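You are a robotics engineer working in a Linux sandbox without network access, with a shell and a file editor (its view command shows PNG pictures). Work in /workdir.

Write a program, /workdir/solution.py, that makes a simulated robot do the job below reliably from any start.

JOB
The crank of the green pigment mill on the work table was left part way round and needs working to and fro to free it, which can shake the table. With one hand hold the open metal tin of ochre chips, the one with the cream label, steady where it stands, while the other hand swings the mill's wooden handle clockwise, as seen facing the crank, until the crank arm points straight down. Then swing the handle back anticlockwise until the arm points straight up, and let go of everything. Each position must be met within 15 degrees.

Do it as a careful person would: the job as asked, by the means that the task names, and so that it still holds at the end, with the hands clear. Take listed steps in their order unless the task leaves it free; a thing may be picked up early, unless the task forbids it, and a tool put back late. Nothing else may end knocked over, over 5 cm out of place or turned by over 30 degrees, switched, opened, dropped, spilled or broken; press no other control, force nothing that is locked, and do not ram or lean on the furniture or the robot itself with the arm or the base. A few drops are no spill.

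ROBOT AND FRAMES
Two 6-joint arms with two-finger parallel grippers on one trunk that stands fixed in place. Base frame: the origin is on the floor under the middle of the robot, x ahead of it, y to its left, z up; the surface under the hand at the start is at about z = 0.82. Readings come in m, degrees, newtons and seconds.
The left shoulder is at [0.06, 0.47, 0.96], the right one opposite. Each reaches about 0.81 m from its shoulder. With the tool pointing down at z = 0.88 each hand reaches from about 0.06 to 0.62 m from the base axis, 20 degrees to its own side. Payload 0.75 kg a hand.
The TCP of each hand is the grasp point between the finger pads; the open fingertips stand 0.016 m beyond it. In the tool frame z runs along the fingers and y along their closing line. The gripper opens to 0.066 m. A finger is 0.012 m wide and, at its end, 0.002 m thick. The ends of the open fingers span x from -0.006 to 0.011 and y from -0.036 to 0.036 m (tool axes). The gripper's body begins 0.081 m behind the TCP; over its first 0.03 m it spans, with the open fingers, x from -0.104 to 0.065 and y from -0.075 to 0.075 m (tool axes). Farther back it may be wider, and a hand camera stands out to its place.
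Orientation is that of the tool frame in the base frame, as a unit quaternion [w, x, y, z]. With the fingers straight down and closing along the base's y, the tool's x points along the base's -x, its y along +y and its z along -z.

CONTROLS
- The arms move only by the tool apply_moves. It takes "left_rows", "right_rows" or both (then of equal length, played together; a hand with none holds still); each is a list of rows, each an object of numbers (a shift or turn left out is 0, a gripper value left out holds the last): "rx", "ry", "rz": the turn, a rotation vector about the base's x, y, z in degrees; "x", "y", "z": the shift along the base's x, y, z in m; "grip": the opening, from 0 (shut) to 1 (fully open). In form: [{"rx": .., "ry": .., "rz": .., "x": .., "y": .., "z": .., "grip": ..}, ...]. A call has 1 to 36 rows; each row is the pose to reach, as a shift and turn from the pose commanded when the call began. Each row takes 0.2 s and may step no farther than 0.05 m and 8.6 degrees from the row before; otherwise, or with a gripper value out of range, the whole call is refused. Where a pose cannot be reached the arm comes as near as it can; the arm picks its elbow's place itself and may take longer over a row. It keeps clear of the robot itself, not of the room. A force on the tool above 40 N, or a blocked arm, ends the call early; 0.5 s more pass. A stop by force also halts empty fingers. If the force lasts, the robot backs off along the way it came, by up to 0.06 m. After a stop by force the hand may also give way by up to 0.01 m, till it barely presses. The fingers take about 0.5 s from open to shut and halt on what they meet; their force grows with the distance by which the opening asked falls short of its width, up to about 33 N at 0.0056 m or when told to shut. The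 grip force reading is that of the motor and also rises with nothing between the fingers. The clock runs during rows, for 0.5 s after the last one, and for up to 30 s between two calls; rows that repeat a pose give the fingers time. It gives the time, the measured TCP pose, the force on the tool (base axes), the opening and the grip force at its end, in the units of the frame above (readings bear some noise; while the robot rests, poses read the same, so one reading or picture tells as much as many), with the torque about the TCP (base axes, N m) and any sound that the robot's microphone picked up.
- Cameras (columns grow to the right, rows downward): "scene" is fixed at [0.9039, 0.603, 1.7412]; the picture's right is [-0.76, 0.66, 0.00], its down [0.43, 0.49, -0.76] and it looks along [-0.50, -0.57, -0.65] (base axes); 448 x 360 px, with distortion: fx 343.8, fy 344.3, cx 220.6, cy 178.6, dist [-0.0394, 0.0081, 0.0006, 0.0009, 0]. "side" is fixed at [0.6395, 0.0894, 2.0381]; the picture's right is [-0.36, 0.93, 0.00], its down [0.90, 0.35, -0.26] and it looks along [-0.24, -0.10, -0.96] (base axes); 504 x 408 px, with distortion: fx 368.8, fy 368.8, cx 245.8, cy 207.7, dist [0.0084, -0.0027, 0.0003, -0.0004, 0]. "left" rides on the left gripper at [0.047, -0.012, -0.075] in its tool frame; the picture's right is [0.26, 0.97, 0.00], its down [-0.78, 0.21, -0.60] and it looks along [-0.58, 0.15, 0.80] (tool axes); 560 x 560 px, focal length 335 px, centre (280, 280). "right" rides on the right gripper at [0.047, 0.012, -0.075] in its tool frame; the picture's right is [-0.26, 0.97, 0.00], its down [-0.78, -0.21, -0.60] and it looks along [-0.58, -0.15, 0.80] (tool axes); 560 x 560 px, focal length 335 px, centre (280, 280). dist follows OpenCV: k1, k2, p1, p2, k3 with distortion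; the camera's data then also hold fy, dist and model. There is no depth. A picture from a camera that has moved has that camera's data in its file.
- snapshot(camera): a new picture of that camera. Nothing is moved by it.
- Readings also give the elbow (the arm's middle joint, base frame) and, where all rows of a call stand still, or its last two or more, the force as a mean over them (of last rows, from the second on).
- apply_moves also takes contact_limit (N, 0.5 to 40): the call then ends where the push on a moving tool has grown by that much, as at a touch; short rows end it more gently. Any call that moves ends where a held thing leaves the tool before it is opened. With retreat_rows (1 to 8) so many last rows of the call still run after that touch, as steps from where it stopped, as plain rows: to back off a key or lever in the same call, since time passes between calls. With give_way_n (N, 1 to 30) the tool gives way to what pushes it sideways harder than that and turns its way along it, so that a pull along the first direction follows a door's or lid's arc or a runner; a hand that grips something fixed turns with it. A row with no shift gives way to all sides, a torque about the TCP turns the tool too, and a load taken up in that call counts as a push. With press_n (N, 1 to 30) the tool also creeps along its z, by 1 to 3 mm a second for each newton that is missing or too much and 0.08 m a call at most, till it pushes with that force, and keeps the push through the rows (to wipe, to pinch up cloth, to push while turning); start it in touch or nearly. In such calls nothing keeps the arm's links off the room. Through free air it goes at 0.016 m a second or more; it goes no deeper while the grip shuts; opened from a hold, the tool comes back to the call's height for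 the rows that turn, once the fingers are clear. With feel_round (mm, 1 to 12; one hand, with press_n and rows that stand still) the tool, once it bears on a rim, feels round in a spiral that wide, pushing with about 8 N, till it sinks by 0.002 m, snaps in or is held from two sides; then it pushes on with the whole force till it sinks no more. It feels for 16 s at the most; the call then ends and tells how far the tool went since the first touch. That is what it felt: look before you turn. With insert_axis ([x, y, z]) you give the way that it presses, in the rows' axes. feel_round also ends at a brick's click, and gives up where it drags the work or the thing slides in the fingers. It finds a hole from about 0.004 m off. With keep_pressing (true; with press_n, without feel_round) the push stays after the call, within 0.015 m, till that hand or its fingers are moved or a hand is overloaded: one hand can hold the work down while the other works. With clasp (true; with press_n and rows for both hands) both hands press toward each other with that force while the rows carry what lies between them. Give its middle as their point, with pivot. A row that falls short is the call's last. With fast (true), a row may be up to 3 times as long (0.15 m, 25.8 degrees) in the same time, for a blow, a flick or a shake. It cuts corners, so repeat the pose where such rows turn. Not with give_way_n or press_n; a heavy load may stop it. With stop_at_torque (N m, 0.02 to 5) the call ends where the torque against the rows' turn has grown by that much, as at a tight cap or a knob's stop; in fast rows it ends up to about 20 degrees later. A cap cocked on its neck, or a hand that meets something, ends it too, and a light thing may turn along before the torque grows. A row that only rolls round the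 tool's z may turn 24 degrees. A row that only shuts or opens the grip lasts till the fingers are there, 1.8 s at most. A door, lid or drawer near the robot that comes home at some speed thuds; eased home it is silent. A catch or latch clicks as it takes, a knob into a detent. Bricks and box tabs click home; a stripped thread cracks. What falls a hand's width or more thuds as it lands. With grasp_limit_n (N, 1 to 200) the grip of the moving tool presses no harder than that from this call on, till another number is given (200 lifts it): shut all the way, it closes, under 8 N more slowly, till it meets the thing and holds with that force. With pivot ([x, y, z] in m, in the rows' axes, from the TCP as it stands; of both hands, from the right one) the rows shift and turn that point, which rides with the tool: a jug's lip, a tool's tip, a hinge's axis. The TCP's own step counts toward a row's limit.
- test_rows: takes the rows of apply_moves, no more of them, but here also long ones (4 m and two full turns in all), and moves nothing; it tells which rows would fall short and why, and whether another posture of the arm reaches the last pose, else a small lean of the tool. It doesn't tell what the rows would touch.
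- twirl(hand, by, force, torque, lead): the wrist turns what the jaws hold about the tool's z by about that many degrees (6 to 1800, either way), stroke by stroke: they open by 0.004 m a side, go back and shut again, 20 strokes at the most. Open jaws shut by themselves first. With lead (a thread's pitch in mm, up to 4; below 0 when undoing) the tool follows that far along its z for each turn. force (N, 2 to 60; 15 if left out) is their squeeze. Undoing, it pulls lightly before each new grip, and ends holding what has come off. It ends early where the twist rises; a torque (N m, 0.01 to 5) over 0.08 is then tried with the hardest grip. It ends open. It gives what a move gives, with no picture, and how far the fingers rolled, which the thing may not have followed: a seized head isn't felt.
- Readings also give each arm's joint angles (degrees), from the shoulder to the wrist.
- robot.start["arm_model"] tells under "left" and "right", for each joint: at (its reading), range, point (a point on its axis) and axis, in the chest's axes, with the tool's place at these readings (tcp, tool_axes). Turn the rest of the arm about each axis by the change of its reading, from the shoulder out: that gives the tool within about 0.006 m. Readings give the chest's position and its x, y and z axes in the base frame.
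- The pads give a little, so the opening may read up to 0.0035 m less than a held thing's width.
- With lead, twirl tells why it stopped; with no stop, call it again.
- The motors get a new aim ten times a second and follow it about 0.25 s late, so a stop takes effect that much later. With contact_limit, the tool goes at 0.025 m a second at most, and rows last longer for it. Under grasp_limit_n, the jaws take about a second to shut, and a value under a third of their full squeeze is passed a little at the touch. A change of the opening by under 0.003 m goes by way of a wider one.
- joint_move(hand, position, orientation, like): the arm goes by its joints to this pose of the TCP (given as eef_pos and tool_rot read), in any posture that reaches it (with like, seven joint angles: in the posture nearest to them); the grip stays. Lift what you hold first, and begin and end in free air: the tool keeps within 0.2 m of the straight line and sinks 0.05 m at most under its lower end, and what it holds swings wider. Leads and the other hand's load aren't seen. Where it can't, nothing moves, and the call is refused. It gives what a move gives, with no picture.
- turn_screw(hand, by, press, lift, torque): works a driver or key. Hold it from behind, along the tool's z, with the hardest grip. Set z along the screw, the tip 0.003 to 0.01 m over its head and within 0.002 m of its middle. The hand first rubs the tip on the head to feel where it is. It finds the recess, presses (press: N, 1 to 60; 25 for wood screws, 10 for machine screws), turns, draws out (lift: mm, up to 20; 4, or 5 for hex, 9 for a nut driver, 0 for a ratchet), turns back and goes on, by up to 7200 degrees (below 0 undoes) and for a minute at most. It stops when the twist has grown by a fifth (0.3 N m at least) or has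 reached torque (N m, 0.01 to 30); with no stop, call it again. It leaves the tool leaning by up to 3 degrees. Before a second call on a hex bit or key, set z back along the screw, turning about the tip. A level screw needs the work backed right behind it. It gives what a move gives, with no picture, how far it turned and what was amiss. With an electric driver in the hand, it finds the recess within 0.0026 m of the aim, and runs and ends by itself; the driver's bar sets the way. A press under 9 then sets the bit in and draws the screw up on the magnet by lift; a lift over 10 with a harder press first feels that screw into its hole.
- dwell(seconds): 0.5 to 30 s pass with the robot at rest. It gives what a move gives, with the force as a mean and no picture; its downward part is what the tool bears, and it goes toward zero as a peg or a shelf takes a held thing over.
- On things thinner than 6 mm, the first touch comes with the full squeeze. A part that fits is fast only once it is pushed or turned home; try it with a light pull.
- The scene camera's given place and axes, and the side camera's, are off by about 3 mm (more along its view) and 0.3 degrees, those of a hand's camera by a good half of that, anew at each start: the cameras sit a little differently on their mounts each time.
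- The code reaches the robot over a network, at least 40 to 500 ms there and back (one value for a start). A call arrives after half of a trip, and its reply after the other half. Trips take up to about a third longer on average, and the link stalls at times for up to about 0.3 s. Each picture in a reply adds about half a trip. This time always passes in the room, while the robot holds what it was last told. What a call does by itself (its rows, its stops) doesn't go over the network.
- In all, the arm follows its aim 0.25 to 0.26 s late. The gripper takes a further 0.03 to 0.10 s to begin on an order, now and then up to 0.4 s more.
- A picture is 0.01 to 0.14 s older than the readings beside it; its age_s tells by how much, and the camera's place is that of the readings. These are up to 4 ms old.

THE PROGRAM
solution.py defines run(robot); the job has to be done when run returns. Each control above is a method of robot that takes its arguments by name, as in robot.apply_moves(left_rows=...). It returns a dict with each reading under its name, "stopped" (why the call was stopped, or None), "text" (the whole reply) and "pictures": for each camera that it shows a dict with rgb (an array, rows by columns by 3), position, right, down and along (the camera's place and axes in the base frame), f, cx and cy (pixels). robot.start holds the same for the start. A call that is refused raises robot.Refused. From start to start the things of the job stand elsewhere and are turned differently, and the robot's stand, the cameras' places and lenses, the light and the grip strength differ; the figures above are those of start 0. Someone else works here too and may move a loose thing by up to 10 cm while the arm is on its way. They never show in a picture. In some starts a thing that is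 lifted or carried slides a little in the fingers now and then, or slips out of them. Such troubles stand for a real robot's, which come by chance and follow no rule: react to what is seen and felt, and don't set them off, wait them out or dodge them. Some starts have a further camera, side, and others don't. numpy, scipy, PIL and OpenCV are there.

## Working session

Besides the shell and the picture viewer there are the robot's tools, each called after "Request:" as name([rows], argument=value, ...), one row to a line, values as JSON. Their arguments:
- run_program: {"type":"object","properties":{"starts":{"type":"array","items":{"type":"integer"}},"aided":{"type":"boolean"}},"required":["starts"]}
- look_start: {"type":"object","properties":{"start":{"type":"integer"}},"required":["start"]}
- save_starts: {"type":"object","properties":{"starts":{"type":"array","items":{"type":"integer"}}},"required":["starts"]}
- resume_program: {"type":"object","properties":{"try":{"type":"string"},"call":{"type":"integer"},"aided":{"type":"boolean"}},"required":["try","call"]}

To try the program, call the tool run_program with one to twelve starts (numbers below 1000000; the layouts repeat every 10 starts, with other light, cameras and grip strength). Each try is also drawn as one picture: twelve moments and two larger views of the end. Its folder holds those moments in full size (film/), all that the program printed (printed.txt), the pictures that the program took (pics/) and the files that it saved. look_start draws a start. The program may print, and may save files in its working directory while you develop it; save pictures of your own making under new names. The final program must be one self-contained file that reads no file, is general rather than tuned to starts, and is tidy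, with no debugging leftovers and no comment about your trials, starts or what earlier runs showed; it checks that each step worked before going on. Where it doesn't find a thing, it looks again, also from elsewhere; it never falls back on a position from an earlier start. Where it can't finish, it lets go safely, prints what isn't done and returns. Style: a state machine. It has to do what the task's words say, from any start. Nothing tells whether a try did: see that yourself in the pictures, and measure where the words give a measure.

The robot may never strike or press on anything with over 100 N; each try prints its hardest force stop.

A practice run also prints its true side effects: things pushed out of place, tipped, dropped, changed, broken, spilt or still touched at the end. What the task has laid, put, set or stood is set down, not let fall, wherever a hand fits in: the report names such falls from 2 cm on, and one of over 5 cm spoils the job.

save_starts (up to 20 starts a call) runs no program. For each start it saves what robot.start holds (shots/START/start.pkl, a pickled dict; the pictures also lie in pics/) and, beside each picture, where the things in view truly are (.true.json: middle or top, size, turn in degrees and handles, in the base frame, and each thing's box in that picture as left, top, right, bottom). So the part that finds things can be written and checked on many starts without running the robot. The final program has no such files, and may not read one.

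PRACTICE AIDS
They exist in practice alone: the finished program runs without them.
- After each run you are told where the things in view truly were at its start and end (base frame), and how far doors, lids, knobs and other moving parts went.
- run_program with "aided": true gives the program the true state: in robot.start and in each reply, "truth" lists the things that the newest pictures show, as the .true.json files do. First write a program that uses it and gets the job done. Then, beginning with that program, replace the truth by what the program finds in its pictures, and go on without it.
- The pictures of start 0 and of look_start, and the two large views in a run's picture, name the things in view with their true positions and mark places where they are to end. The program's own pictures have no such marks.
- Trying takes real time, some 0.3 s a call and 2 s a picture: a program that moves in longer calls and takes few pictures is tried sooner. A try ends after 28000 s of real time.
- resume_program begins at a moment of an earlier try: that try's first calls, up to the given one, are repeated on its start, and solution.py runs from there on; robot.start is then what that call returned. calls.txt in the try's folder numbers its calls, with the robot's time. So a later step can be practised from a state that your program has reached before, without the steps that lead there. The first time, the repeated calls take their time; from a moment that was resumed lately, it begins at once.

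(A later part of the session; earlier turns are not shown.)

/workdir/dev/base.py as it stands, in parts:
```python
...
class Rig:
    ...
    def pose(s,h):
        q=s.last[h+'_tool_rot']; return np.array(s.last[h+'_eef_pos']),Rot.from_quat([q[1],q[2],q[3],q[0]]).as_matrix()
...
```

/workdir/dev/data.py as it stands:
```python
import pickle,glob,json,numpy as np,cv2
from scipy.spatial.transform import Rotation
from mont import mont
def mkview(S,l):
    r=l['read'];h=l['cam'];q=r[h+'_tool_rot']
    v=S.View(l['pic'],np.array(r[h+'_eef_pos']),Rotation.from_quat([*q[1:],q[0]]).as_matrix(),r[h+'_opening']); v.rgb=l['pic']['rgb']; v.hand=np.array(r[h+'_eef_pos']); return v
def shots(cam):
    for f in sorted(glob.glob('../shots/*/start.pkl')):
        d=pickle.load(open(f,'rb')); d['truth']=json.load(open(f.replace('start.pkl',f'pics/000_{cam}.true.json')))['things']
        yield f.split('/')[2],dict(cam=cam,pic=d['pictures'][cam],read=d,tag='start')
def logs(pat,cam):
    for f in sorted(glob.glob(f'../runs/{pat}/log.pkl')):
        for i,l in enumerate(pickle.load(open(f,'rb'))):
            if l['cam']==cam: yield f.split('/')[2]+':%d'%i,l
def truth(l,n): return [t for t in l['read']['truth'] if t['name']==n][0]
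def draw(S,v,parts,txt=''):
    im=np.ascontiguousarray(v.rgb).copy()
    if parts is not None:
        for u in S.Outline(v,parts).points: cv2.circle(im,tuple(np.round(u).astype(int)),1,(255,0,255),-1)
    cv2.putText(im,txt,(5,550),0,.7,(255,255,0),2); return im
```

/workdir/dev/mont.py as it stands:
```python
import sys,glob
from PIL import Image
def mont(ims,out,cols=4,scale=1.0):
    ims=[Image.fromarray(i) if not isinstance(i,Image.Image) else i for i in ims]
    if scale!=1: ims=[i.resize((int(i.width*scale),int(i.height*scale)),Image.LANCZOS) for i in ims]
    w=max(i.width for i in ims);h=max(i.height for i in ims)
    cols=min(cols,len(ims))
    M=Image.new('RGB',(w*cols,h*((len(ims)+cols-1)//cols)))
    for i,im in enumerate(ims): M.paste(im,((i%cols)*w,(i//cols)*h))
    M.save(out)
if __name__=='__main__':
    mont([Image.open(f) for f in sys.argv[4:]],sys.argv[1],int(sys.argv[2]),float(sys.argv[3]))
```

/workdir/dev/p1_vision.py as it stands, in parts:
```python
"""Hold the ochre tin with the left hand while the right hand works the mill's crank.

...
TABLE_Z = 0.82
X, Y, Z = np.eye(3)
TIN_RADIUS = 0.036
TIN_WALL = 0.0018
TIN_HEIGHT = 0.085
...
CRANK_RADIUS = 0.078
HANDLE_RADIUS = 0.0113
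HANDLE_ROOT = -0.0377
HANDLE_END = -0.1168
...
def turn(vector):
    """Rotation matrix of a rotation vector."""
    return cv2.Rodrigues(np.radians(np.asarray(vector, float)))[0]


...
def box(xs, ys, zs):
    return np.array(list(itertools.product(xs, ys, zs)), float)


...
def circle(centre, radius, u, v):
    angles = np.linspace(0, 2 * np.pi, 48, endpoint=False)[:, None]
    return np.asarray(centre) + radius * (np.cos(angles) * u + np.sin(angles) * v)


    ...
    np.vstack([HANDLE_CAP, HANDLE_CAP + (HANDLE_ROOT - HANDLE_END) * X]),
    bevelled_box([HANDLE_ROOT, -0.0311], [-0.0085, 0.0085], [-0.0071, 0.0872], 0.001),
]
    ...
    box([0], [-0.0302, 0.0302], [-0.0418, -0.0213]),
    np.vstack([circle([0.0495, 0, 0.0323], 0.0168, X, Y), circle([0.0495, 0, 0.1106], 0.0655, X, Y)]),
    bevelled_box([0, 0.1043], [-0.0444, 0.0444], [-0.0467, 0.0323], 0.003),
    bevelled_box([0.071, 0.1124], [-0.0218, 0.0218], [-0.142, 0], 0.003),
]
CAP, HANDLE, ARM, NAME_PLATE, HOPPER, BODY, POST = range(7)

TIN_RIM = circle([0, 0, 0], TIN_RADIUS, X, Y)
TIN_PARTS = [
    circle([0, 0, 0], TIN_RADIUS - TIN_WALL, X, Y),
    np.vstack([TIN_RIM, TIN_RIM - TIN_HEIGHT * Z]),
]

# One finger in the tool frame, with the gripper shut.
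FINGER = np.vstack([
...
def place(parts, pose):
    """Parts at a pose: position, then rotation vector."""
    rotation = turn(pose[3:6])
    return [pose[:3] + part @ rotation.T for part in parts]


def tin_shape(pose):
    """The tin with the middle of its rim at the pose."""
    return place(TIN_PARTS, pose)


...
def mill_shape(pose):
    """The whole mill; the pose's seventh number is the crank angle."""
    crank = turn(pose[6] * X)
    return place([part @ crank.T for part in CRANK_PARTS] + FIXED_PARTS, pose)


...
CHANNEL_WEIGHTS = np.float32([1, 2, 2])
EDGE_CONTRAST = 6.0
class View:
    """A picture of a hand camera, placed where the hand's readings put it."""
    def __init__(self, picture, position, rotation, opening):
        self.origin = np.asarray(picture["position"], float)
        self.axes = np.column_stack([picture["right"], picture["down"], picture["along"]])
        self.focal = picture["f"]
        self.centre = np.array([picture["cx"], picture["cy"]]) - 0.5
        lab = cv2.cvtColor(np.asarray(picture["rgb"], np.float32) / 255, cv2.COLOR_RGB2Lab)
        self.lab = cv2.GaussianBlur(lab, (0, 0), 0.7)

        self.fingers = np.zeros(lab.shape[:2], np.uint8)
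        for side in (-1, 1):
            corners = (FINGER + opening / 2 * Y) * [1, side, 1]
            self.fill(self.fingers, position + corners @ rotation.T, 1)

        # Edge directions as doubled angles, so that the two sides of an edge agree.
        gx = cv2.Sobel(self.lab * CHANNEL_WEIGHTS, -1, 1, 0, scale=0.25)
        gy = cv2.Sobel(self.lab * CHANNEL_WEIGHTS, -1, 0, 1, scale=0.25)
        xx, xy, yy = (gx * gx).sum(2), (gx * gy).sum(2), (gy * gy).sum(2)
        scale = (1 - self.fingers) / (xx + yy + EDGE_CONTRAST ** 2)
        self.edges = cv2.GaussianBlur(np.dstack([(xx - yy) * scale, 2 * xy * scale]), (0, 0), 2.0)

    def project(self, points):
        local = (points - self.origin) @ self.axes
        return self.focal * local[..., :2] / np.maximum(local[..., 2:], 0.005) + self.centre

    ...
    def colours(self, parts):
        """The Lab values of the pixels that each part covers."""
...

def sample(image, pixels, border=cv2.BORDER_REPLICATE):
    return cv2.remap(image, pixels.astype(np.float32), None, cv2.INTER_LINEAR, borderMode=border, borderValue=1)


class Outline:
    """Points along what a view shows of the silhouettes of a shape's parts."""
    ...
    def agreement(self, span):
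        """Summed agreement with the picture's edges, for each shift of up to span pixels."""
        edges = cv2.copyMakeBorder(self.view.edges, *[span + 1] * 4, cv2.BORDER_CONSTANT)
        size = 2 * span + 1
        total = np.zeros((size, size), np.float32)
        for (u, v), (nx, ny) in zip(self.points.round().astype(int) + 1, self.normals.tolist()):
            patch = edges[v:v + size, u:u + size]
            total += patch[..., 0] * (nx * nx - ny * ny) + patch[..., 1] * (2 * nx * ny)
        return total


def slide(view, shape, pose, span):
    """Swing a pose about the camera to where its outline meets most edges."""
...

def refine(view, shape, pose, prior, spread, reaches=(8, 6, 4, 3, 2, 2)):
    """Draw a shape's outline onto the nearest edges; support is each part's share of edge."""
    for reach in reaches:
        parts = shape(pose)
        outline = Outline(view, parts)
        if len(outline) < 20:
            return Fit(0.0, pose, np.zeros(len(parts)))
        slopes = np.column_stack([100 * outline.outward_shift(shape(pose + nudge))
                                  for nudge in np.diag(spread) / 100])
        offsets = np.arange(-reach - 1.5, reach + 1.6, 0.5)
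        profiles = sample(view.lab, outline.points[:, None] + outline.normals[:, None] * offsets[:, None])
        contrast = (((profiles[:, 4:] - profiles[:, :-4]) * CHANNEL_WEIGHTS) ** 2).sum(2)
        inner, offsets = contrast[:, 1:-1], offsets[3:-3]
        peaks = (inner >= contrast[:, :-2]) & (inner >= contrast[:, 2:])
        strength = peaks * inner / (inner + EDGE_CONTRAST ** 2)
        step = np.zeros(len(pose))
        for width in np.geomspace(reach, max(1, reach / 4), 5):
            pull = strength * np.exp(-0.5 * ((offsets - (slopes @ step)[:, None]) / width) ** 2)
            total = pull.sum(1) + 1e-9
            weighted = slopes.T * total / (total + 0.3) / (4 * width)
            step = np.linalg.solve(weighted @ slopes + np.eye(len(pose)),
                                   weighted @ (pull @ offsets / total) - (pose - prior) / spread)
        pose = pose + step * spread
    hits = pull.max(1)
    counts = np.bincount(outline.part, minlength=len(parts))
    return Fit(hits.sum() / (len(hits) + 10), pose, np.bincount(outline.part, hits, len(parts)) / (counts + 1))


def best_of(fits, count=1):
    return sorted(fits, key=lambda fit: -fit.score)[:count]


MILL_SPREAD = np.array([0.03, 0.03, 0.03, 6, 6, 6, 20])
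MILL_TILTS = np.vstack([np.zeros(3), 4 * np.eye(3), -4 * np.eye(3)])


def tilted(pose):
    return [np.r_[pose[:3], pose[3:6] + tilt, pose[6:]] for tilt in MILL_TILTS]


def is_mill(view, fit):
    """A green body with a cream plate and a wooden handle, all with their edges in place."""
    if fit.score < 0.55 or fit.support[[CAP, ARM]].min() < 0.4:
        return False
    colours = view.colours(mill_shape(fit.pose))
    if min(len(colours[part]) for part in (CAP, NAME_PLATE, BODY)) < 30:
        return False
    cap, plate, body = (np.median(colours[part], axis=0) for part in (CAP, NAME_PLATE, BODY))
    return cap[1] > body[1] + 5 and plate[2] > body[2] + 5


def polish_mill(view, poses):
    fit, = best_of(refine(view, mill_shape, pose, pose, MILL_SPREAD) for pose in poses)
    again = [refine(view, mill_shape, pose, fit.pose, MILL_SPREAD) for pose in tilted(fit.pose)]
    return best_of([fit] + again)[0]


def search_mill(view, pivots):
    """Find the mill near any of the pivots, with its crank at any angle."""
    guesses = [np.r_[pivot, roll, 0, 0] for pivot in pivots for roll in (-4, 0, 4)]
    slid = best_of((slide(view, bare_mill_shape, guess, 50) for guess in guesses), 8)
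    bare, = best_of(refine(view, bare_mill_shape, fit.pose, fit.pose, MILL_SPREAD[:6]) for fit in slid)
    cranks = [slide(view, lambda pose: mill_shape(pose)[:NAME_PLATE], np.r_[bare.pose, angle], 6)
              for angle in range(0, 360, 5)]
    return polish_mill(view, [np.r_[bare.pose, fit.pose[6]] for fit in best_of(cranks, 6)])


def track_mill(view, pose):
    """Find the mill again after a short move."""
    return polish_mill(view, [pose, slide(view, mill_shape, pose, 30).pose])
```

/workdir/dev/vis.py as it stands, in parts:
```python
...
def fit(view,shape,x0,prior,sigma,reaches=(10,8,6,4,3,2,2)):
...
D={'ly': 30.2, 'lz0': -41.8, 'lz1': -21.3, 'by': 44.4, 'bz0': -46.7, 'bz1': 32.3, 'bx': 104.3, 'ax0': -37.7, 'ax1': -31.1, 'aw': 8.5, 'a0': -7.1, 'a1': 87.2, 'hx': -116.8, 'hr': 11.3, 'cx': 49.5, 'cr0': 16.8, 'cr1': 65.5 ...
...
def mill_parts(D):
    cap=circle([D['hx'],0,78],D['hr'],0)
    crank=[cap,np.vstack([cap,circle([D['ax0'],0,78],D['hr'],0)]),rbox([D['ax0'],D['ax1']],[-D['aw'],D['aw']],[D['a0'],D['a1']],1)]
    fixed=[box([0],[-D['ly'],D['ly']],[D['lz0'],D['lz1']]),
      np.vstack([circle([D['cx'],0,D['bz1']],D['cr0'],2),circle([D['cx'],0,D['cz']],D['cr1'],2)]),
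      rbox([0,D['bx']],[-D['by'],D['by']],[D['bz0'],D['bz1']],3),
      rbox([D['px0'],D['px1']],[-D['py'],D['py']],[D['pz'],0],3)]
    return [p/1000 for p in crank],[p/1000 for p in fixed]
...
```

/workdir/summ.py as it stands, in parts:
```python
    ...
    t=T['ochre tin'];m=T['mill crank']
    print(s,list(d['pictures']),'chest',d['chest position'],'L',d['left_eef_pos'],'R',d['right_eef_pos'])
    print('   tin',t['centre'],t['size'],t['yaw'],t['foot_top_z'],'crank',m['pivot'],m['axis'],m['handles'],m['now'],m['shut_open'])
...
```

```bash
cd /workdir/dev; cat > t4.py <<'E'
import p1_vision as S,time,itertools
from data import *
out={}
for name,l in logs('007*','right'):
    v=mkview(S,l); m=truth(l,'mill crank'); piv=np.array(m['pivot'])
    fs=[]
    for dx in(-.012,0,.012):
      for rv in itertools.product((-5,0,5),repeat=3):
        fs.append(S.slide(v,S.mill_shape,np.r_[piv+[dx,0,0],rv,45],70))
    f=S.polish_mill(v,[f.pose for f in S.best_of(fs,8)]); x=f.pose
    e=(piv+S.turn(x[3:6]).T@(v.hand-x[:3])-v.hand)*1000
    q=np.array(l['read']['right_joint angles'])
    out[name]=dict(e=e,x=x,q=q,score=f.score,tag=l['tag'],hand=v.hand,piv=piv)
    if name.split(':')[0] in('007_start9','007_start1','007_start14','007_start23'): print(name[4:],l['tag'],'%.2f'%f.score,e.round(),x[3:6].round(1),'%.1f'%x[6],q[4:].round())
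pickle.dump(out,open('err.pkl','wb'))
E
python3 t4.py
```

```text
start1:0  0.82 [-5. -6. -4.] [-5.1 -2.5  3.4] 45.0 [-29.  53.  44.]
start1:1 c180 0.79 [ -4. -16.  -7.] [-6.  -1.5  3.3] 46.5 [-77.  26.  90.]
start1:2 c135 0.75 [ -6. -18.  -9.] [-5.7 -0.7  3.4] 46.0 [-85.  52.  60.]
start1:3 c90 0.76 [ -5. -21.  -7.] [-5.2 -0.4  3. ] 45.3 [-104.   70.   36.]
start1:4 c45 0.70 [ -3. -25.  -6.] [-5.4 -0.3  2.2] 46.4 [-127.   82.   12.]
start1:5 c0 0.73 [ -0. -28.  -5.] [-5.3 -0.1  1.5] 47.8 [-155.   85.  -17.]
start1:6 r0 0.76 [  2. -25.  -3.] [-5.5 -1.4  1.5] 45.5 [-152.   72.  -25.]
start1:7 r45 0.76 [ -2. -23.  -6.] [-5.2 -0.4  2.1] 45.3 [-128.   75.    5.]
start1:8 r90 0.77 [ -7. -21.  -8.] [-5.1  0.2  3.2] 45.1 [-107.   67.   39.]
start1:9 r135 0.75 [ -8. -18.  -7.] [-4.6 -0.3  4.2] 44.3 [-94.  50.  71.]
start1:10 r180 0.78 [ -5. -15.  -6.] [-5.2 -1.2  4.9] 45.0 [-95.  28. 112.]
start1:11 r135 0.74 [ -8. -18.  -7.] [-5.  -0.5  4.1] 44.7 [-95.  46.  72.]
start1:12 r90 0.74 [ -5. -21.  -7.] [-5.3  0.   3. ] 45.2 [-110.   64.   40.]
start1:13 r45 0.75 [ -2. -24.  -5.] [-5.1 -0.4  2.1] 45.3 [-130.   74.    9.]
start1:14 r0 0.76 [  2. -26.  -3.] [-5.5 -1.4  1.5] 45.6 [-152.   72.  -24.]
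start14:0  0.80 [-5.  3.  5.] [-1.7  1.6  0.7] 45.0 [-17.  46.  25.]
start14:1 c180 0.74 [-11.   8.  -2.] [-2.4  0.2 -1.3] 45.9 [-85.  13.  92.]
start14:2 c135 0.72 [-10.   6.  -5.] [-2.6  0.7 -1.7] 46.4 [-96.  41.  66.]
start14:3 c90 0.74 [-9.  5. -6.] [-2.5  0.1 -2.1] 46.1 [-114.   63.   46.]
start14:4 c45 0.74 [-8.  1. -7.] [-2.4 -0.4 -2.7] 47.0 [-138.   80.   22.]
start14:5 c0 0.74 [-8. -0. -8.] [-1.9 -1.2 -2.7] 47.4 [-167.   87.   -8.]
start14:6 r0 0.74 [-7.  3. -4.] [-1.6 -2.1 -2.2] 45.3 [-164.   73.  -13.]
start14:7 r45 0.72 [-6.  3. -5.] [-1.9 -0.6 -2.5] 46.0 [-139.   70.   16.]
start14:8 r90 0.70 [-8.  5. -5.] [-2.2  0.1 -1.8] 45.4 [-118.   60.   47.]
start14:9 r135 0.71 [-10.   7.  -5.] [-2.9  0.1 -1.4] 45.8 [-107.   40.   79.]
start14:10 r180 0.73 [-13.  10.  -7.] [-1.8 -0.6 -0.1] 44.9 [-120.   19.  130.]
start14:11 r135 0.69 [-10.   7.  -6.] [-3.  -0.1 -1.3] 46.0 [-112.   37.   82.]
start14:12 r90 0.70 [-8.  5. -6.] [-2.1 -0.1 -1.9] 45.3 [-123.   57.   50.]
start14:13 r45 0.72 [-6.  4. -5.] [-1.9 -0.9 -2.2] 45.5 [-142.   70.   20.]
start14:14 r0 0.73 [-6.  4. -2.] [-1.5 -2.5 -1.9] 45.1 [-164.   72.  -13.]
start23:0  0.81 [-3. -4. -1.] [-1.8 -1.4  0.2] 44.9 [-35.  61.  54.]
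start23:1 c180 0.78 [ -4. -10.  -6.] [-1.9 -0.8  0.3] 46.4 [-71.  38.  88.]
start23:2 c135 0.76 [ -4. -10.  -7.] [-1.9 -0.9  0.1] 46.7 [-78.  62.  53.]
start23:3 c90 0.76 [ -2. -10.  -5.] [-1.7 -1.5  0.7] 45.2 [-96.  76.  26.]
start23:4 c45 0.77 [ -1. -16.  -9.] [-1.9 -0.7  0.4] 47.8 [-120.   82.   -0.]
start23:5 c0 0.75 [  1. -17.  -7.] [-1.7 -0.6  1. ] 47.5 [-144.   82.  -27.]
start23:6 r0 0.75 [  2. -14.  -4.] [-1.5 -1.7  1. ] 45.4 [-142.   70.  -37.]
start23:7 r45 0.73 [  0. -12.  -5.] [-1.4 -1.6  0.9] 45.4 [-119.   78.   -6.]
start23:8 r90 0.75 [ -3. -10.  -5.] [-1.3 -1.4  1. ] 44.9 [-98.  74.  29.]
start23:9 r135 0.71 [-6. -9. -6.] [-1.8 -1.1  0.9] 45.0 [-83.  58.  62.]
start23:10 r180 0.75 [-5. -8. -5.] [-1.4 -0.8  1.3] 44.7 [-80.  38. 101.]
start23:11 r135 0.68 [-5. -9. -6.] [-2.3 -1.1  0.7] 45.5 [-84.  55.  62.]
start23:12 r90 0.73 [ -2. -10.  -5.] [-1.6 -1.5  1. ] 44.7 [-101.   70.   30.]
start23:13 r45 0.73 [  0. -13.  -6.] [-1.4 -1.6  1. ] 45.4 [-121.   77.   -3.]
start23:14 r0 0.76 [  2. -14.  -4.] [-1.6 -1.7  1.1] 45.3 [-142.   70.  -36.]
start9:0  0.80 [ 1. -5. -4.] [-4.6 -2.2  0.4] 45.5 [-29.  56.  44.]
start9:1 c180 0.77 [  1. -16.  -8.] [-4.5 -1.9  1.6] 46.5 [-68.  31.  81.]
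start9:2 c135 0.73 [ -0. -18. -14.] [-4.4 -2.7  1.8] 46.2 [-79.  54.  50.]
start9:3 c90 0.76 [  1. -24. -16.] [-3.5 -3.3  2.8] 45.3 [-100.   69.   26.]
start9:4 c45 0.63 [  4. -36. -18.] [-3.8 -2.1  2.8] 47.1 [-124.   77.    3.]
start9:5 c0 0.52 [  7. -39.  -4.] [-3.  -3.3  4.1] 38.3 [-152.   77.  -23.]
start9:6 r0 0.63 [  7. -36. -13.] [-3.6 -1.6  3.2] 46.3 [-148.   65.  -31.]
start9:7 r45 0.60 [  6. -31. -12.] [-3.3 -3.4  3.1] 40.8 [-124.   71.   -3.]
start9:8 r90 0.76 [ -1. -24. -15.] [-3.7 -2.8  3. ] 45.3 [-102.   66.   28.]
start9:9 r135 0.76 [ -2. -19. -14.] [-4.  -2.4  2.7] 45.4 [-85.  51.  60.]
start9:10 r180 0.76 [  0. -15.  -8.] [-4.  -2.1  3. ] 45.0 [-80.  31.  96.]
start9:11 r135 0.75 [ -2. -19. -13.] [-4.1 -2.4  2.6] 45.6 [-86.  47.  60.]
start9:12 r90 0.75 [ -0. -24. -14.] [-3.6 -3.   3. ] 45.0 [-105.   62.   30.]
start9:13 r45 0.72 [  5. -30. -12.] [-3.2 -3.3  3.6] 44.8 [-127.   69.    1.]
start9:14 r0 0.71 [ 10. -35.  -9.] [-3.5 -2.8  3.5] 46.1 [-149.   65.  -30.]
```

```bash
cd /workdir/dev; export OMP_NUM_THREADS=1 OPENBLAS_NUM_THREADS=1; cat > cal2.py <<'E'
from vis import *; import pickle,itertools
import p1_vision as S, data
err=pickle.load(open('err.pkl','rb'))
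V=[];X=[];T=[]
for name,l in data.logs('00[24567]*','right'):
    if l['read']['right_opening']<0.06: continue
    m=data.truth(l,'mill crank'); piv=np.array(m['pivot'])
    if name in err: x,sc=err[name]['x'],err[name]['score']
    else:
        v=data.mkview(S,l)
        fs=[S.slide(v,S.mill_shape,np.r_[piv+[dx,0,0],rv,m['now']],60) for dx in(-.01,0,.01) for rv in itertools.product((-4,0,4),repeat=3)]
        f=S.polish_mill(v,[f.pose for f in S.best_of(fs,8)]); x,sc=f.pose,f.score
    if sc<0.68: continue
    x=x.copy(); x[6]=m['now']; V.append(mkview(l)); X.append(x); T.append(np.r_[piv,0,0,0,m['now']])
print(len(V))
keys=list(D); D0=dict(D)
sig=np.array([.03,.03,.03,6,6,6,.01])
for it in range(14):
    P=mill_parts(D); H=np.eye(len(keys))/10**2; g=-np.array([D[k]-D0[k] for k in keys])/100; sup=[]
    for i,v in enumerate(V):
        X[i],r=fit(v,lambda x:mill_shape(x,P),X[i],np.r_[X[i][:6],T[i][6]],sig,(6,6) if it<4 else (3,2)); sup.append([r['support'][r['part']==k].sum()/(1+(r['part']==k).sum()) for k in range(7)])
        O=r['O'];a,b,t,n=O[:,0].astype(int),O[:,1].astype(int),O[:,2:3],O[:,3:5]
        def res(x,P):
            px=v.project(np.vstack(mill_shape(x,P))); e=((px[a]*(1-t)+px[b]*t-r['target'])*n).sum(1)*np.sqrt(r['W'])
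            return np.r_[e,(T[i][:3]+turn(x[3:6]).T@(v.hand_pos-x[:3])-v.hand_pos)/0.02]
        r0=res(X[i],P)
        Jx=np.column_stack([(res(X[i]+d,P)-r0)*100 for d in np.diag(sig)[:6]/100])
        Jd=np.column_stack([(res(X[i],mill_parts({**D,k:D[k]+.1}))-r0)*10 for k in keys])
        Q=Jd-Jx@np.linalg.lstsq(Jx,Jd,rcond=None)[0]
        H+=Q.T@Q; g-=Q.T@r0
    d=np.linalg.solve(H,g)*1.5
    for k,e in zip(keys,d): D[k]+=e
    if it in(4,8,13): print(np.mean(sup,0).round(2))
print({k:round(float(v),1) for k,v in D.items()})
E
time python3 cal2.py
python3 -c "
from data import *
ims=[l['pic']['rgb'] for n,l in logs('004*','left')]
mont(ims[:16],'../pics/a.png',4,0.7)"
```

```text
105
[0.73 0.74 0.53 0.85 0.72 0.77 0.63]
[0.75 0.74 0.62 0.86 0.72 0.78 0.65]
[0.75 0.75 0.64 0.87 0.72 0.78 0.65]
{'ly': 30.2, 'lz0': -41.9, 'lz1': -21.4, 'by': 44.5, 'bz0': -47.0, 'bz1': 31.9, 'bx': 105.2, 'ax0': -37.3, 'ax1': -32.7, 'aw': 9.0, 'a0': -6.7, 'a1': 87.8, 'hx': -116.8, 'hr': 11.4, 'cx': 50.6, 'cr0': 16.8, 'cr1': 65.8, 'cz': 110.8, 'px0': 98.2, 'px1': 134.3, 'py': 23.2, 'pz': -159.1}
real	1m14.731s
user	1m13.625s
sys	0m1.080s
```

View /workdir/pics/a.png

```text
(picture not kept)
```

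```bash
cd /workdir/dev; export OMP_NUM_THREADS=1 OPENBLAS_NUM_THREADS=1; python3 - <<'E'
s=open('p1_vision.py').read()
def rep(a,b):
    global s
    assert a in s,a
    s=s.replace(a,b)
rep("HANDLE_RADIUS = 0.0113\nHANDLE_ROOT = -0.0377","HANDLE_RADIUS = 0.0114\nHANDLE_ROOT = -0.0373")
rep("[HANDLE_ROOT, -0.0311], [-0.0085, 0.0085], [-0.0071, 0.0872]","[HANDLE_ROOT, -0.0327], [-0.009, 0.009], [-0.0067, 0.0878]")
rep("circle([0.0495, 0, 0.0323], 0.0168, X, Y), circle([0.0495, 0, 0.1106], 0.0655, X, Y)","circle([0.0506, 0, 0.032], 0.0168, X, Y), circle([0.0506, 0, 0.1108], 0.0658, X, Y)")
rep("[0, 0.1043], [-0.0444, 0.0444], [-0.0467, 0.0323]","[0, 0.105], [-0.0445, 0.0445], [-0.047, 0.032]")
rep("[0.071, 0.1124], [-0.0218, 0.0218], [-0.142, 0]","[0.098, 0.134], [-0.0232, 0.0232], [-0.159, 0]")
a=s.index("TIN_RIM = circle"); b=s.index("# One finger")
s=s[:a]+"TIN_MOUTH = circle([0, 0, 0], TIN_RADIUS - TIN_WALL, X, Y)\n\n"+s[b:]
rep('''    """The tin with the middle of its rim at the pose."""
    return place(TIN_PARTS, pose)''','''    """The tin's mouth, with its middle at the pose."""
    return place([TIN_MOUTH], pose)''')
a=s.index("        # Edge directions as doubled"); b=s.index("    def project(")
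s=s[:a].rstrip()+"\n        self.edges = cv2.GaussianBlur(self.edge_field() * (1 - self.fingers[..., None]), (0, 0), 2.0)\n\n"+s[b:]
rep("def sample(image",'''class MillView(View):
    """Counts any change of colour as an edge. Directions are kept as doubled angles."""

    def edge_field(self):
        gx, gy = gradients(self.lab * CHANNEL_WEIGHTS)
        xx, xy, yy = (gx * gx).sum(2), (gx * gy).sum(2), (gy * gy).sum(2)
        return np.dstack([xx - yy, 2 * xy]) / (xx + yy + EDGE_CONTRAST ** 2)[..., None]

    @staticmethod
    def edge_code(nx, ny):
        return nx * nx - ny * ny, 2 * nx * ny

    @staticmethod
    def contrast(inside, outside):
        return np.linalg.norm((outside - inside) * CHANNEL_WEIGHTS, axis=-1)


class TinView(View):
    """Counts only steps from dark to bright, as from the tin's inside to its rim."""

    def edge_field(self):
        field = np.dstack(gradients(self.lab[..., 0]))
        return field / np.sqrt((field ** 2).sum(2, keepdims=True) + (2 * EDGE_CONTRAST) ** 2)

    @staticmethod
    def edge_code(nx, ny):
        return nx, ny

    @staticmethod
    def contrast(inside, outside):
        return np.maximum(outside[..., 0] - inside[..., 0], 0)


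def gradients(image):
    return cv2.Sobel(image, -1, 1, 0, scale=0.25), cv2.Sobel(image, -1, 0, 1, scale=0.25)


def sample(image''')
rep('''            patch = edges[v:v + size, u:u + size]
            total += patch[..., 0] * (nx * nx - ny * ny) + patch[..., 1] * (2 * nx * ny)''','''            patch, code = edges[v:v + size, u:u + size], self.view.edge_code(nx, ny)
            total += patch[..., 0] * code[0] + patch[..., 1] * code[1]''')
rep("contrast = (((profiles[:, 4:] - profiles[:, :-4]) * CHANNEL_WEIGHTS) ** 2).sum(2)","contrast = view.contrast(profiles[:, :-4], profiles[:, 4:]) ** 2")
open('p1_vision.py','w').write(s)
E
cat > t5.py <<'E'
import p1_vision as S,time,itertools
from data import *
from p1_vision import *
# rectified ring search
def tin_candidates(view,count=4):
    cell=0.002
    xs,ys=np.arange(0.12,0.75,cell),np.arange(-0.15,0.8,cell)
    P=np.dstack(np.broadcast_arrays(xs[:,None],ys[None],TABLE_Z+TIN_HEIGHT))
    px=view.project(P); seen=sample(view.fingers,px,cv2.BORDER_CONSTANT)==0
    lab=sample(view.lab,px); 
    return lab,seen
ims=[]
for name,l in itertools.chain(logs('00[24]*','left'),shots('left')):
    r=l['read'];q=r['left_tool_rot']
    v=S.TinView(l['pic'],np.array(r['left_eef_pos']),Rotation.from_quat([*q[1:],q[0]]).as_matrix(),r['left_opening']); v.rgb=l['pic']['rgb']; v.hand=np.array(r['left_eef_pos'])
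    try: c=np.array(truth(l,'ochre tin')['centre'])+[0,0,.043]
    except IndexError: continue
    v.edges=cv2.GaussianBlur(v.edge_field()*(1-v.fingers[...,None])*np.clip((45-cv2.erode(v.lab[...,0],np.ones((3,3))))/30,0,1)[...,None],(0,0),1.0)
    sp=np.array([.03,.03,.03,3,3,1])
    fs=best_of([slide(v,tin_shape,np.r_[c+[0,0,dz],0,0,0],40) for dz in np.arange(-.02,.021,.005)],3)
    f,=best_of(refine(v,tin_shape,f.pose,f.pose,sp,(4,3,2,2)) for f in fs); x=f.pose
    col=v.colours(tin_shape(x))[0]
    if len(col)<10: continue
    print(name,l['tag'],'%.2f'%f.score,((x[:3]-c)*1000).round(),x[3:5].round(1),np.median(col,0).round(),len(Outline(v,tin_shape(x))))
E
python3 t5.py
```

```text
002_start0:5  0.85 [-4. -3. -8.] [0.  0.7] [15.  3. 11.] 76
002_start0:6  0.86 [-1.  1. -5.] [0.1 0.9] [17.  3. 11.] 90
002_start0:7  0.81 [-1.  2. -1.] [-0.3  1.1] [15.  3. 10.] 78
002_start0:8  0.84 [-1.  2. -2.] [-0.6  0.9] [15.  3. 10.] 70
004_start1:5 far 0.79 [  9. -16.  -8.] [-1.3 -0.9] [14.  4. 11.] 56
004_start1:6 mid 0.85 [ 7. -6. -1.] [-0.6 -1.7] [12.  4. 10.] 90
004_start1:7 near 0.84 [ 3. -3. -3.] [-1.3 -1.9] [11.  3.  8.] 73
004_start1:8 shut 0.81 [ 3. -3. -5.] [-0.2 -1.6] [14.  4. 10.] 57
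004_start2:5 far 0.82 [18. 19. -9.] [ 2.5 -0.7] [12.  1.  7.] 83
004_start2:6 mid 0.82 [12. 12. -5.] [ 2.8 -0.9] [9. 1. 6.] 90
004_start2:7 near 0.75 [ 8.  6. -3.] [ 2.5 -1.2] [11.  1.  7.] 67
004_start2:8 shut 0.79 [ 8.  6. -1.] [ 2.  -1.7] [15.  2. 11.] 55
004_start4:6 mid 0.83 [ 5.  8. -3.] [ 1.  -0.3] [11.  4.  9.] 90
004_start4:7 near 0.79 [1. 5. 0.] [-0.5 -0.9] [11.  4.  9.] 69
004_start4:8 shut 0.80 [ 1.  5. -1.] [ 0.4 -0.4] [11.  4.  9.] 58
004_start6:5 far 0.86 [-10. -16.   2.] [-0.5  0.9] [14.  3.  8.] 86
004_start6:6 mid 0.85 [-4. -9. -1.] [-0.7  0.5] [12.  3.  9.] 90
004_start6:7 near 0.84 [-2. -4. -1.] [-2.   0.4] [12.  3.  7.] 72
004_start6:8 shut 0.82 [-2. -4. -1.] [-1.4  0.9] [18.  4. 10.] 62
004_start9:5 far 0.83 [11. -1. -7.] [ 1.  -1.1] [13.  7. 13.] 77
004_start9:6 mid 0.84 [ 5. -2. -5.] [ 1.1 -1.3] [12.  6. 12.] 90
004_start9:7 near 0.82 [ 2. -1. -4.] [ 0.  -1.5] [13.  6. 11.] 72
004_start9:8 shut 0.80 [ 2. -1. -4.] [ 0.4 -1.7] [15.  7. 13.] 60
0 start 0.84 [-7. -7.  2.] [-0.2  1.1] [20.  3.  9.] 78
1 start 0.78 [15. -6.  4.] [-0.2 -0.8] [13.  4. 10.] 47
10 start 0.83 [-4. -5.  1.] [-0.1  0.9] [21.  6. 10.] 90
11 start 0.79 [15. -5.  2.] [-0.3 -0.7] [12.  4. 10.] 47
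12 start 0.75 [  1.  16. -23.] [2.2 1.2] [7. 4. 7.] 50
13 start 0.86 [ 5. -8.  2.] [-0.8  0.2] [15.  6. 11.] 87
14 start 0.00 [  0.   0. -20.] [0. 0.] [3. 1. 3.] 5
15 start 0.85 [ 5. -4. -2.] [-0.3  1.4] [13.  5. 11.] 90
18 start 0.83 [ 4.  1. -3.] [0.2 0.6] [19.  5. 12.] 69
19 start 0.83 [ 3.  5. -8.] [ 1.1 -0.5] [16.  5. 10.] 79
2 start 0.76 [  2.  16. -26.] [2.5 1.7] [13.  1.  8.] 52
3 start 0.83 [  3. -13.   3.] [-0.9  0.5] [13.  4.  9.] 88
5 start 0.85 [ 6. -2. -1.] [-0.2  1.4] [9. 3. 7.] 90
8 start 0.79 [ 5.  2. -6.] [1.1 0.7] [14.  4.  9.] 78
9 start 0.84 [  0.   0. -12.] [ 1.1 -0.4] [17.  6. 12.] 79
```

```bash
cd /workdir/dev; export OMP_NUM_THREADS=1 OPENBLAS_NUM_THREADS=1; python3 - <<'E'
s=open('p1_vision.py').read()
s=s[:s.index("MILL_SPREAD =")]+'''MILL_SPREAD = np.array([0.03, 0.03, 0.03, 6, 6, 6, 20])
MILL_TILTS = np.vstack([np.zeros(3), np.eye(3), -np.eye(3)])


def is_mill(view, fit):
    """A green body with a cream plate and a wooden handle, all with their edges in place."""
    if fit.score < 0.55 or fit.support[CAP] < 0.35 or fit.support[ARM] < 0.25:
        return False
    colours = view.colours(mill_shape(fit.pose))
    if min(len(colours[part]) for part in (CAP, NAME_PLATE, BODY)) < 30:
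        return False
    cap, plate, body = (np.median(colours[part], axis=0) for part in (CAP, NAME_PLATE, BODY))
    return cap[1] > body[1] + 4 and plate[2] > body[2] + 4


def polish_mill(view, poses):
    """The best fit from these poses, shaken out of side minima by small tilts."""
    fit, = best_of(refine(view, mill_shape, pose, MILL_SPREAD) for pose in poses)
    for size in (6, 3, 1.5):
        shaken = [fit.pose + np.r_[0, 0, 0, size * tilt, 0] for tilt in MILL_TILTS]
        fit, = best_of([fit] + [refine(view, mill_shape, pose, MILL_SPREAD) for pose in shaken])
    return fit


def search_mill(view, guesses):
    """Find the mill near any of the guessed poses, with its crank at any angle."""
    slid = best_of((slide(view, bare_mill_shape, guess, 50) for guess in guesses), 8)
    bare, = best_of(refine(view, bare_mill_shape, fit.pose, MILL_SPREAD[:6]) for fit in slid)
    cranks = [slide(view, lambda pose: mill_shape(pose)[:NAME_PLATE], np.r_[bare.pose, angle], 8)
              for angle in range(-90, 270, 5)]
    return polish_mill(view, [np.r_[bare.pose, fit.pose[6]] for fit in best_of(cranks, 6)])


def track_mill(view, pose):
    """Find the mill again after a move of the hand."""
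    guesses = [pose + np.r_[depth * X, 0, 0, 0, 0] for depth in (-0.01, 0, 0.01)]
    fit = polish_mill(view, [pose] + [slide(view, mill_shape, guess, 40).pose for guess in guesses])
    if is_mill(view, fit):
        return fit
    return search_mill(view, [guess[:6] for guess in guesses])


TIN_SPREAD = np.array([0.03, 0.03, 0.03, 2, 2, 1])
TIN_REACHES = (5, 3, 2, 2)


def is_tin(view, fit):
    """A bright rim of the tin's size and height, round a dark, ochre-brown inside."""
    if fit.score < 0.55 or abs(fit.pose[2] - TABLE_Z - TIN_HEIGHT) > 0.04:
        return False
    inside, = view.colours(tin_shape(fit.pose))
    light, red, yellow = np.median(inside, axis=0)
    return light < 40 and yellow > max(red, 2)


def rim_guesses(view, height):
    """Poses of the best rings of about the tin's size in a level plane at that height."""
    cell = 0.002
    xs, ys = np.arange(0.1, 0.75, cell), np.arange(-0.15, 0.85, cell)
    grid = np.dstack(np.broadcast_arrays(xs[:, None], ys[None], height))
    pixels = view.project(grid)
    light = sample(view.lab[..., 0], pixels)
    seen = sample(view.fingers, pixels, cv2.BORDER_CONSTANT) == 0
    dark = np.clip((55 - cv2.blur(light, (21, 21))) / 30, 0, 1)
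    gx, gy = gradients(light)
    scale = seen / np.sqrt(gx * gx + gy * gy + (2 * EDGE_CONTRAST) ** 2)
    dy, dx = np.mgrid[-24:25, -24:25] * cell
    distance = np.hypot(dx, dy)
    guesses = []
    for size in np.linspace(0.88, 1.12, 7):
        radius = size * (TIN_RADIUS - TIN_WALL)
        ring = np.exp(-((distance - radius) / cell) ** 2)
        ring /= ring.sum() * radius
        response = dark * (cv2.filter2D(gx * scale, -1, ring * dx) + cv2.filter2D(gy * scale, -1, ring * dy))
        for _ in range(3):
            column, row = cv2.minMaxLoc(response)[3]
            guesses.append(np.r_[view.origin + (grid[row, column] - view.origin) / size, 0, 0, 0])
            cv2.circle(response, (column, row), 10, 0, -1)
    return guesses


def search_tin(view, height):
    """The best fit anywhere in the view that passes for the tin, or None."""
    fits = (refine(view, tin_shape, guess, TIN_SPREAD, TIN_REACHES) for guess in rim_guesses(view, height))
    return next((fit for fit in best_of(fits, None) if is_tin(view, fit)), None)
'''
s=s.replace("def refine(view, shape, pose, prior, spread,","def refine(view, shape, prior, spread,").replace('''share of edge."""
    for reach''','''share of edge."""
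    pose = prior
    for reach''')
open('p1_vision.py','w').write(s)
d=open('data.py').read()
d=d.replace("v=S.View(","v=(S.MillView if h=='right' else S.TinView)(")
open('data.py','w').write(d)
E
cat > t6.py <<'E'
import p1_vision as S,time,itertools,sys
from data import *
if 'tin' in sys.argv:
  for name,l in itertools.chain(logs('00[24]*','left'),shots('left')):
    v=mkview(S,l); t=time.time()
    c=np.array(truth(l,'ochre tin')['centre'])+[0,0,.043]
    fits=S.best_of((S.refine(v,S.tin_shape,g,S.TIN_SPREAD,S.TIN_REACHES) for g in S.rim_guesses(v,.905)),None)
    good=[f for f in fits if np.linalg.norm(f.pose[:3]-c)<.035]; bad=[f for f in fits if np.linalg.norm(f.pose[:3]-c)>=.035]
    print(name,len(S.Outline(v,S.tin_shape(np.r_[c,0,0,0]))),'good',[(round(float(f.score),2),bool(S.is_tin(v,f))) for f in good[:1]],'bad %.2f'%bad[0].score,[(round(float(f.score),2),f.pose[:3].round(2)) for f in bad if S.is_tin(v,f)][:1],'%.1f'%(time.time()-t))
else:
  err=pickle.load(open('err.pkl','rb'));R=[]
  for name,l in logs('007*','right'):
    v=mkview(S,l); t=time.time()
    if name.endswith(':0'): f=S.search_mill(v,[np.r_[p,r,0,0] for p in S.box(np.arange(.66,.96,.05),v.hand[1]+np.array([-.1,0,.1]),[.992]) for r in(-4,0,4)])
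    else: f=S.track_mill(v,f.pose)
    R.append(np.r_[f.score,f.support,f.pose[6],time.time()-t])
    if f.score<.7 or not S.is_mill(v,f) or abs(f.pose[6]-45)>1.5: print(name,l['tag'],S.is_mill(v,f),R[-1].round(2))
  print(np.percentile(R,[0,50,100],axis=0).round(2))
E
python3 t6.py tin > o1.txt & python3 t6.py; wait; cat o1.txt
```

```text
007_start1:12 r90 False [ 0.77  0.61  0.81  0.79  0.    0.83  0.86  0.   45.14  0.9 ]
007_start14:6 r0 False [ 0.75  0.    0.8   0.69  0.86  0.72  0.77  0.78 45.34  0.97]
007_start14:14 r0 False [ 0.74  0.    0.83  0.67  0.89  0.66  0.78  0.76 45.29  0.97]
[[ 0.73  0.    0.57  0.5   0.    0.65  0.75  0.   44.69  0.38]
 [ 0.8   0.85  0.81  0.7   0.91  0.78  0.82  0.79 45.09  0.51]
 [ 0.84  0.91  0.89  0.84  0.94  0.84  0.92  0.87 45.47  1.48]]
002_start0:5 77 good [(0.85, True)] bad 0.33 [] 0.3
002_start0:6 90 good [(0.86, True)] bad 0.33 [] 0.3
002_start0:7 77 good [(0.81, True)] bad 0.31 [] 0.3
002_start0:8 68 good [(0.83, True)] bad 0.14 [] 0.4
004_start1:5 58 good [(0.78, True)] bad 0.35 [] 0.4
004_start1:6 90 good [(0.84, True)] bad 0.33 [] 0.3
004_start1:7 73 good [(0.82, True)] bad 0.12 [] 0.3
004_start1:8 58 good [(0.8, True)] bad 0.09 [] 0.4
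004_start2:5 77 good [(0.8, True)] bad 0.27 [] 0.3
004_start2:6 90 good [(0.8, True)] bad 0.31 [] 0.3
004_start2:7 71 good [(0.72, True)] bad 0.25 [] 0.3Traceback (most recent call last):
  File "/workdir/dev/t6.py", line 9, in <module>
    print(name,len(S.Outline(v,S.tin_shape(np.r_[c,0,0,0]))),'good',[(round(float(f.score),2),bool(S.is_tin(v,f))) for f in good[:1]],'bad %.2f'%bad[0].score,[(round(float(f.score),2),f.pose[:3].round(2)) for f in bad if S.is_tin(v,f)][:1],'%.1f'%(time.time()-t))
                                                                                                                                                 ~~~^^^
IndexError: list index out of range
```

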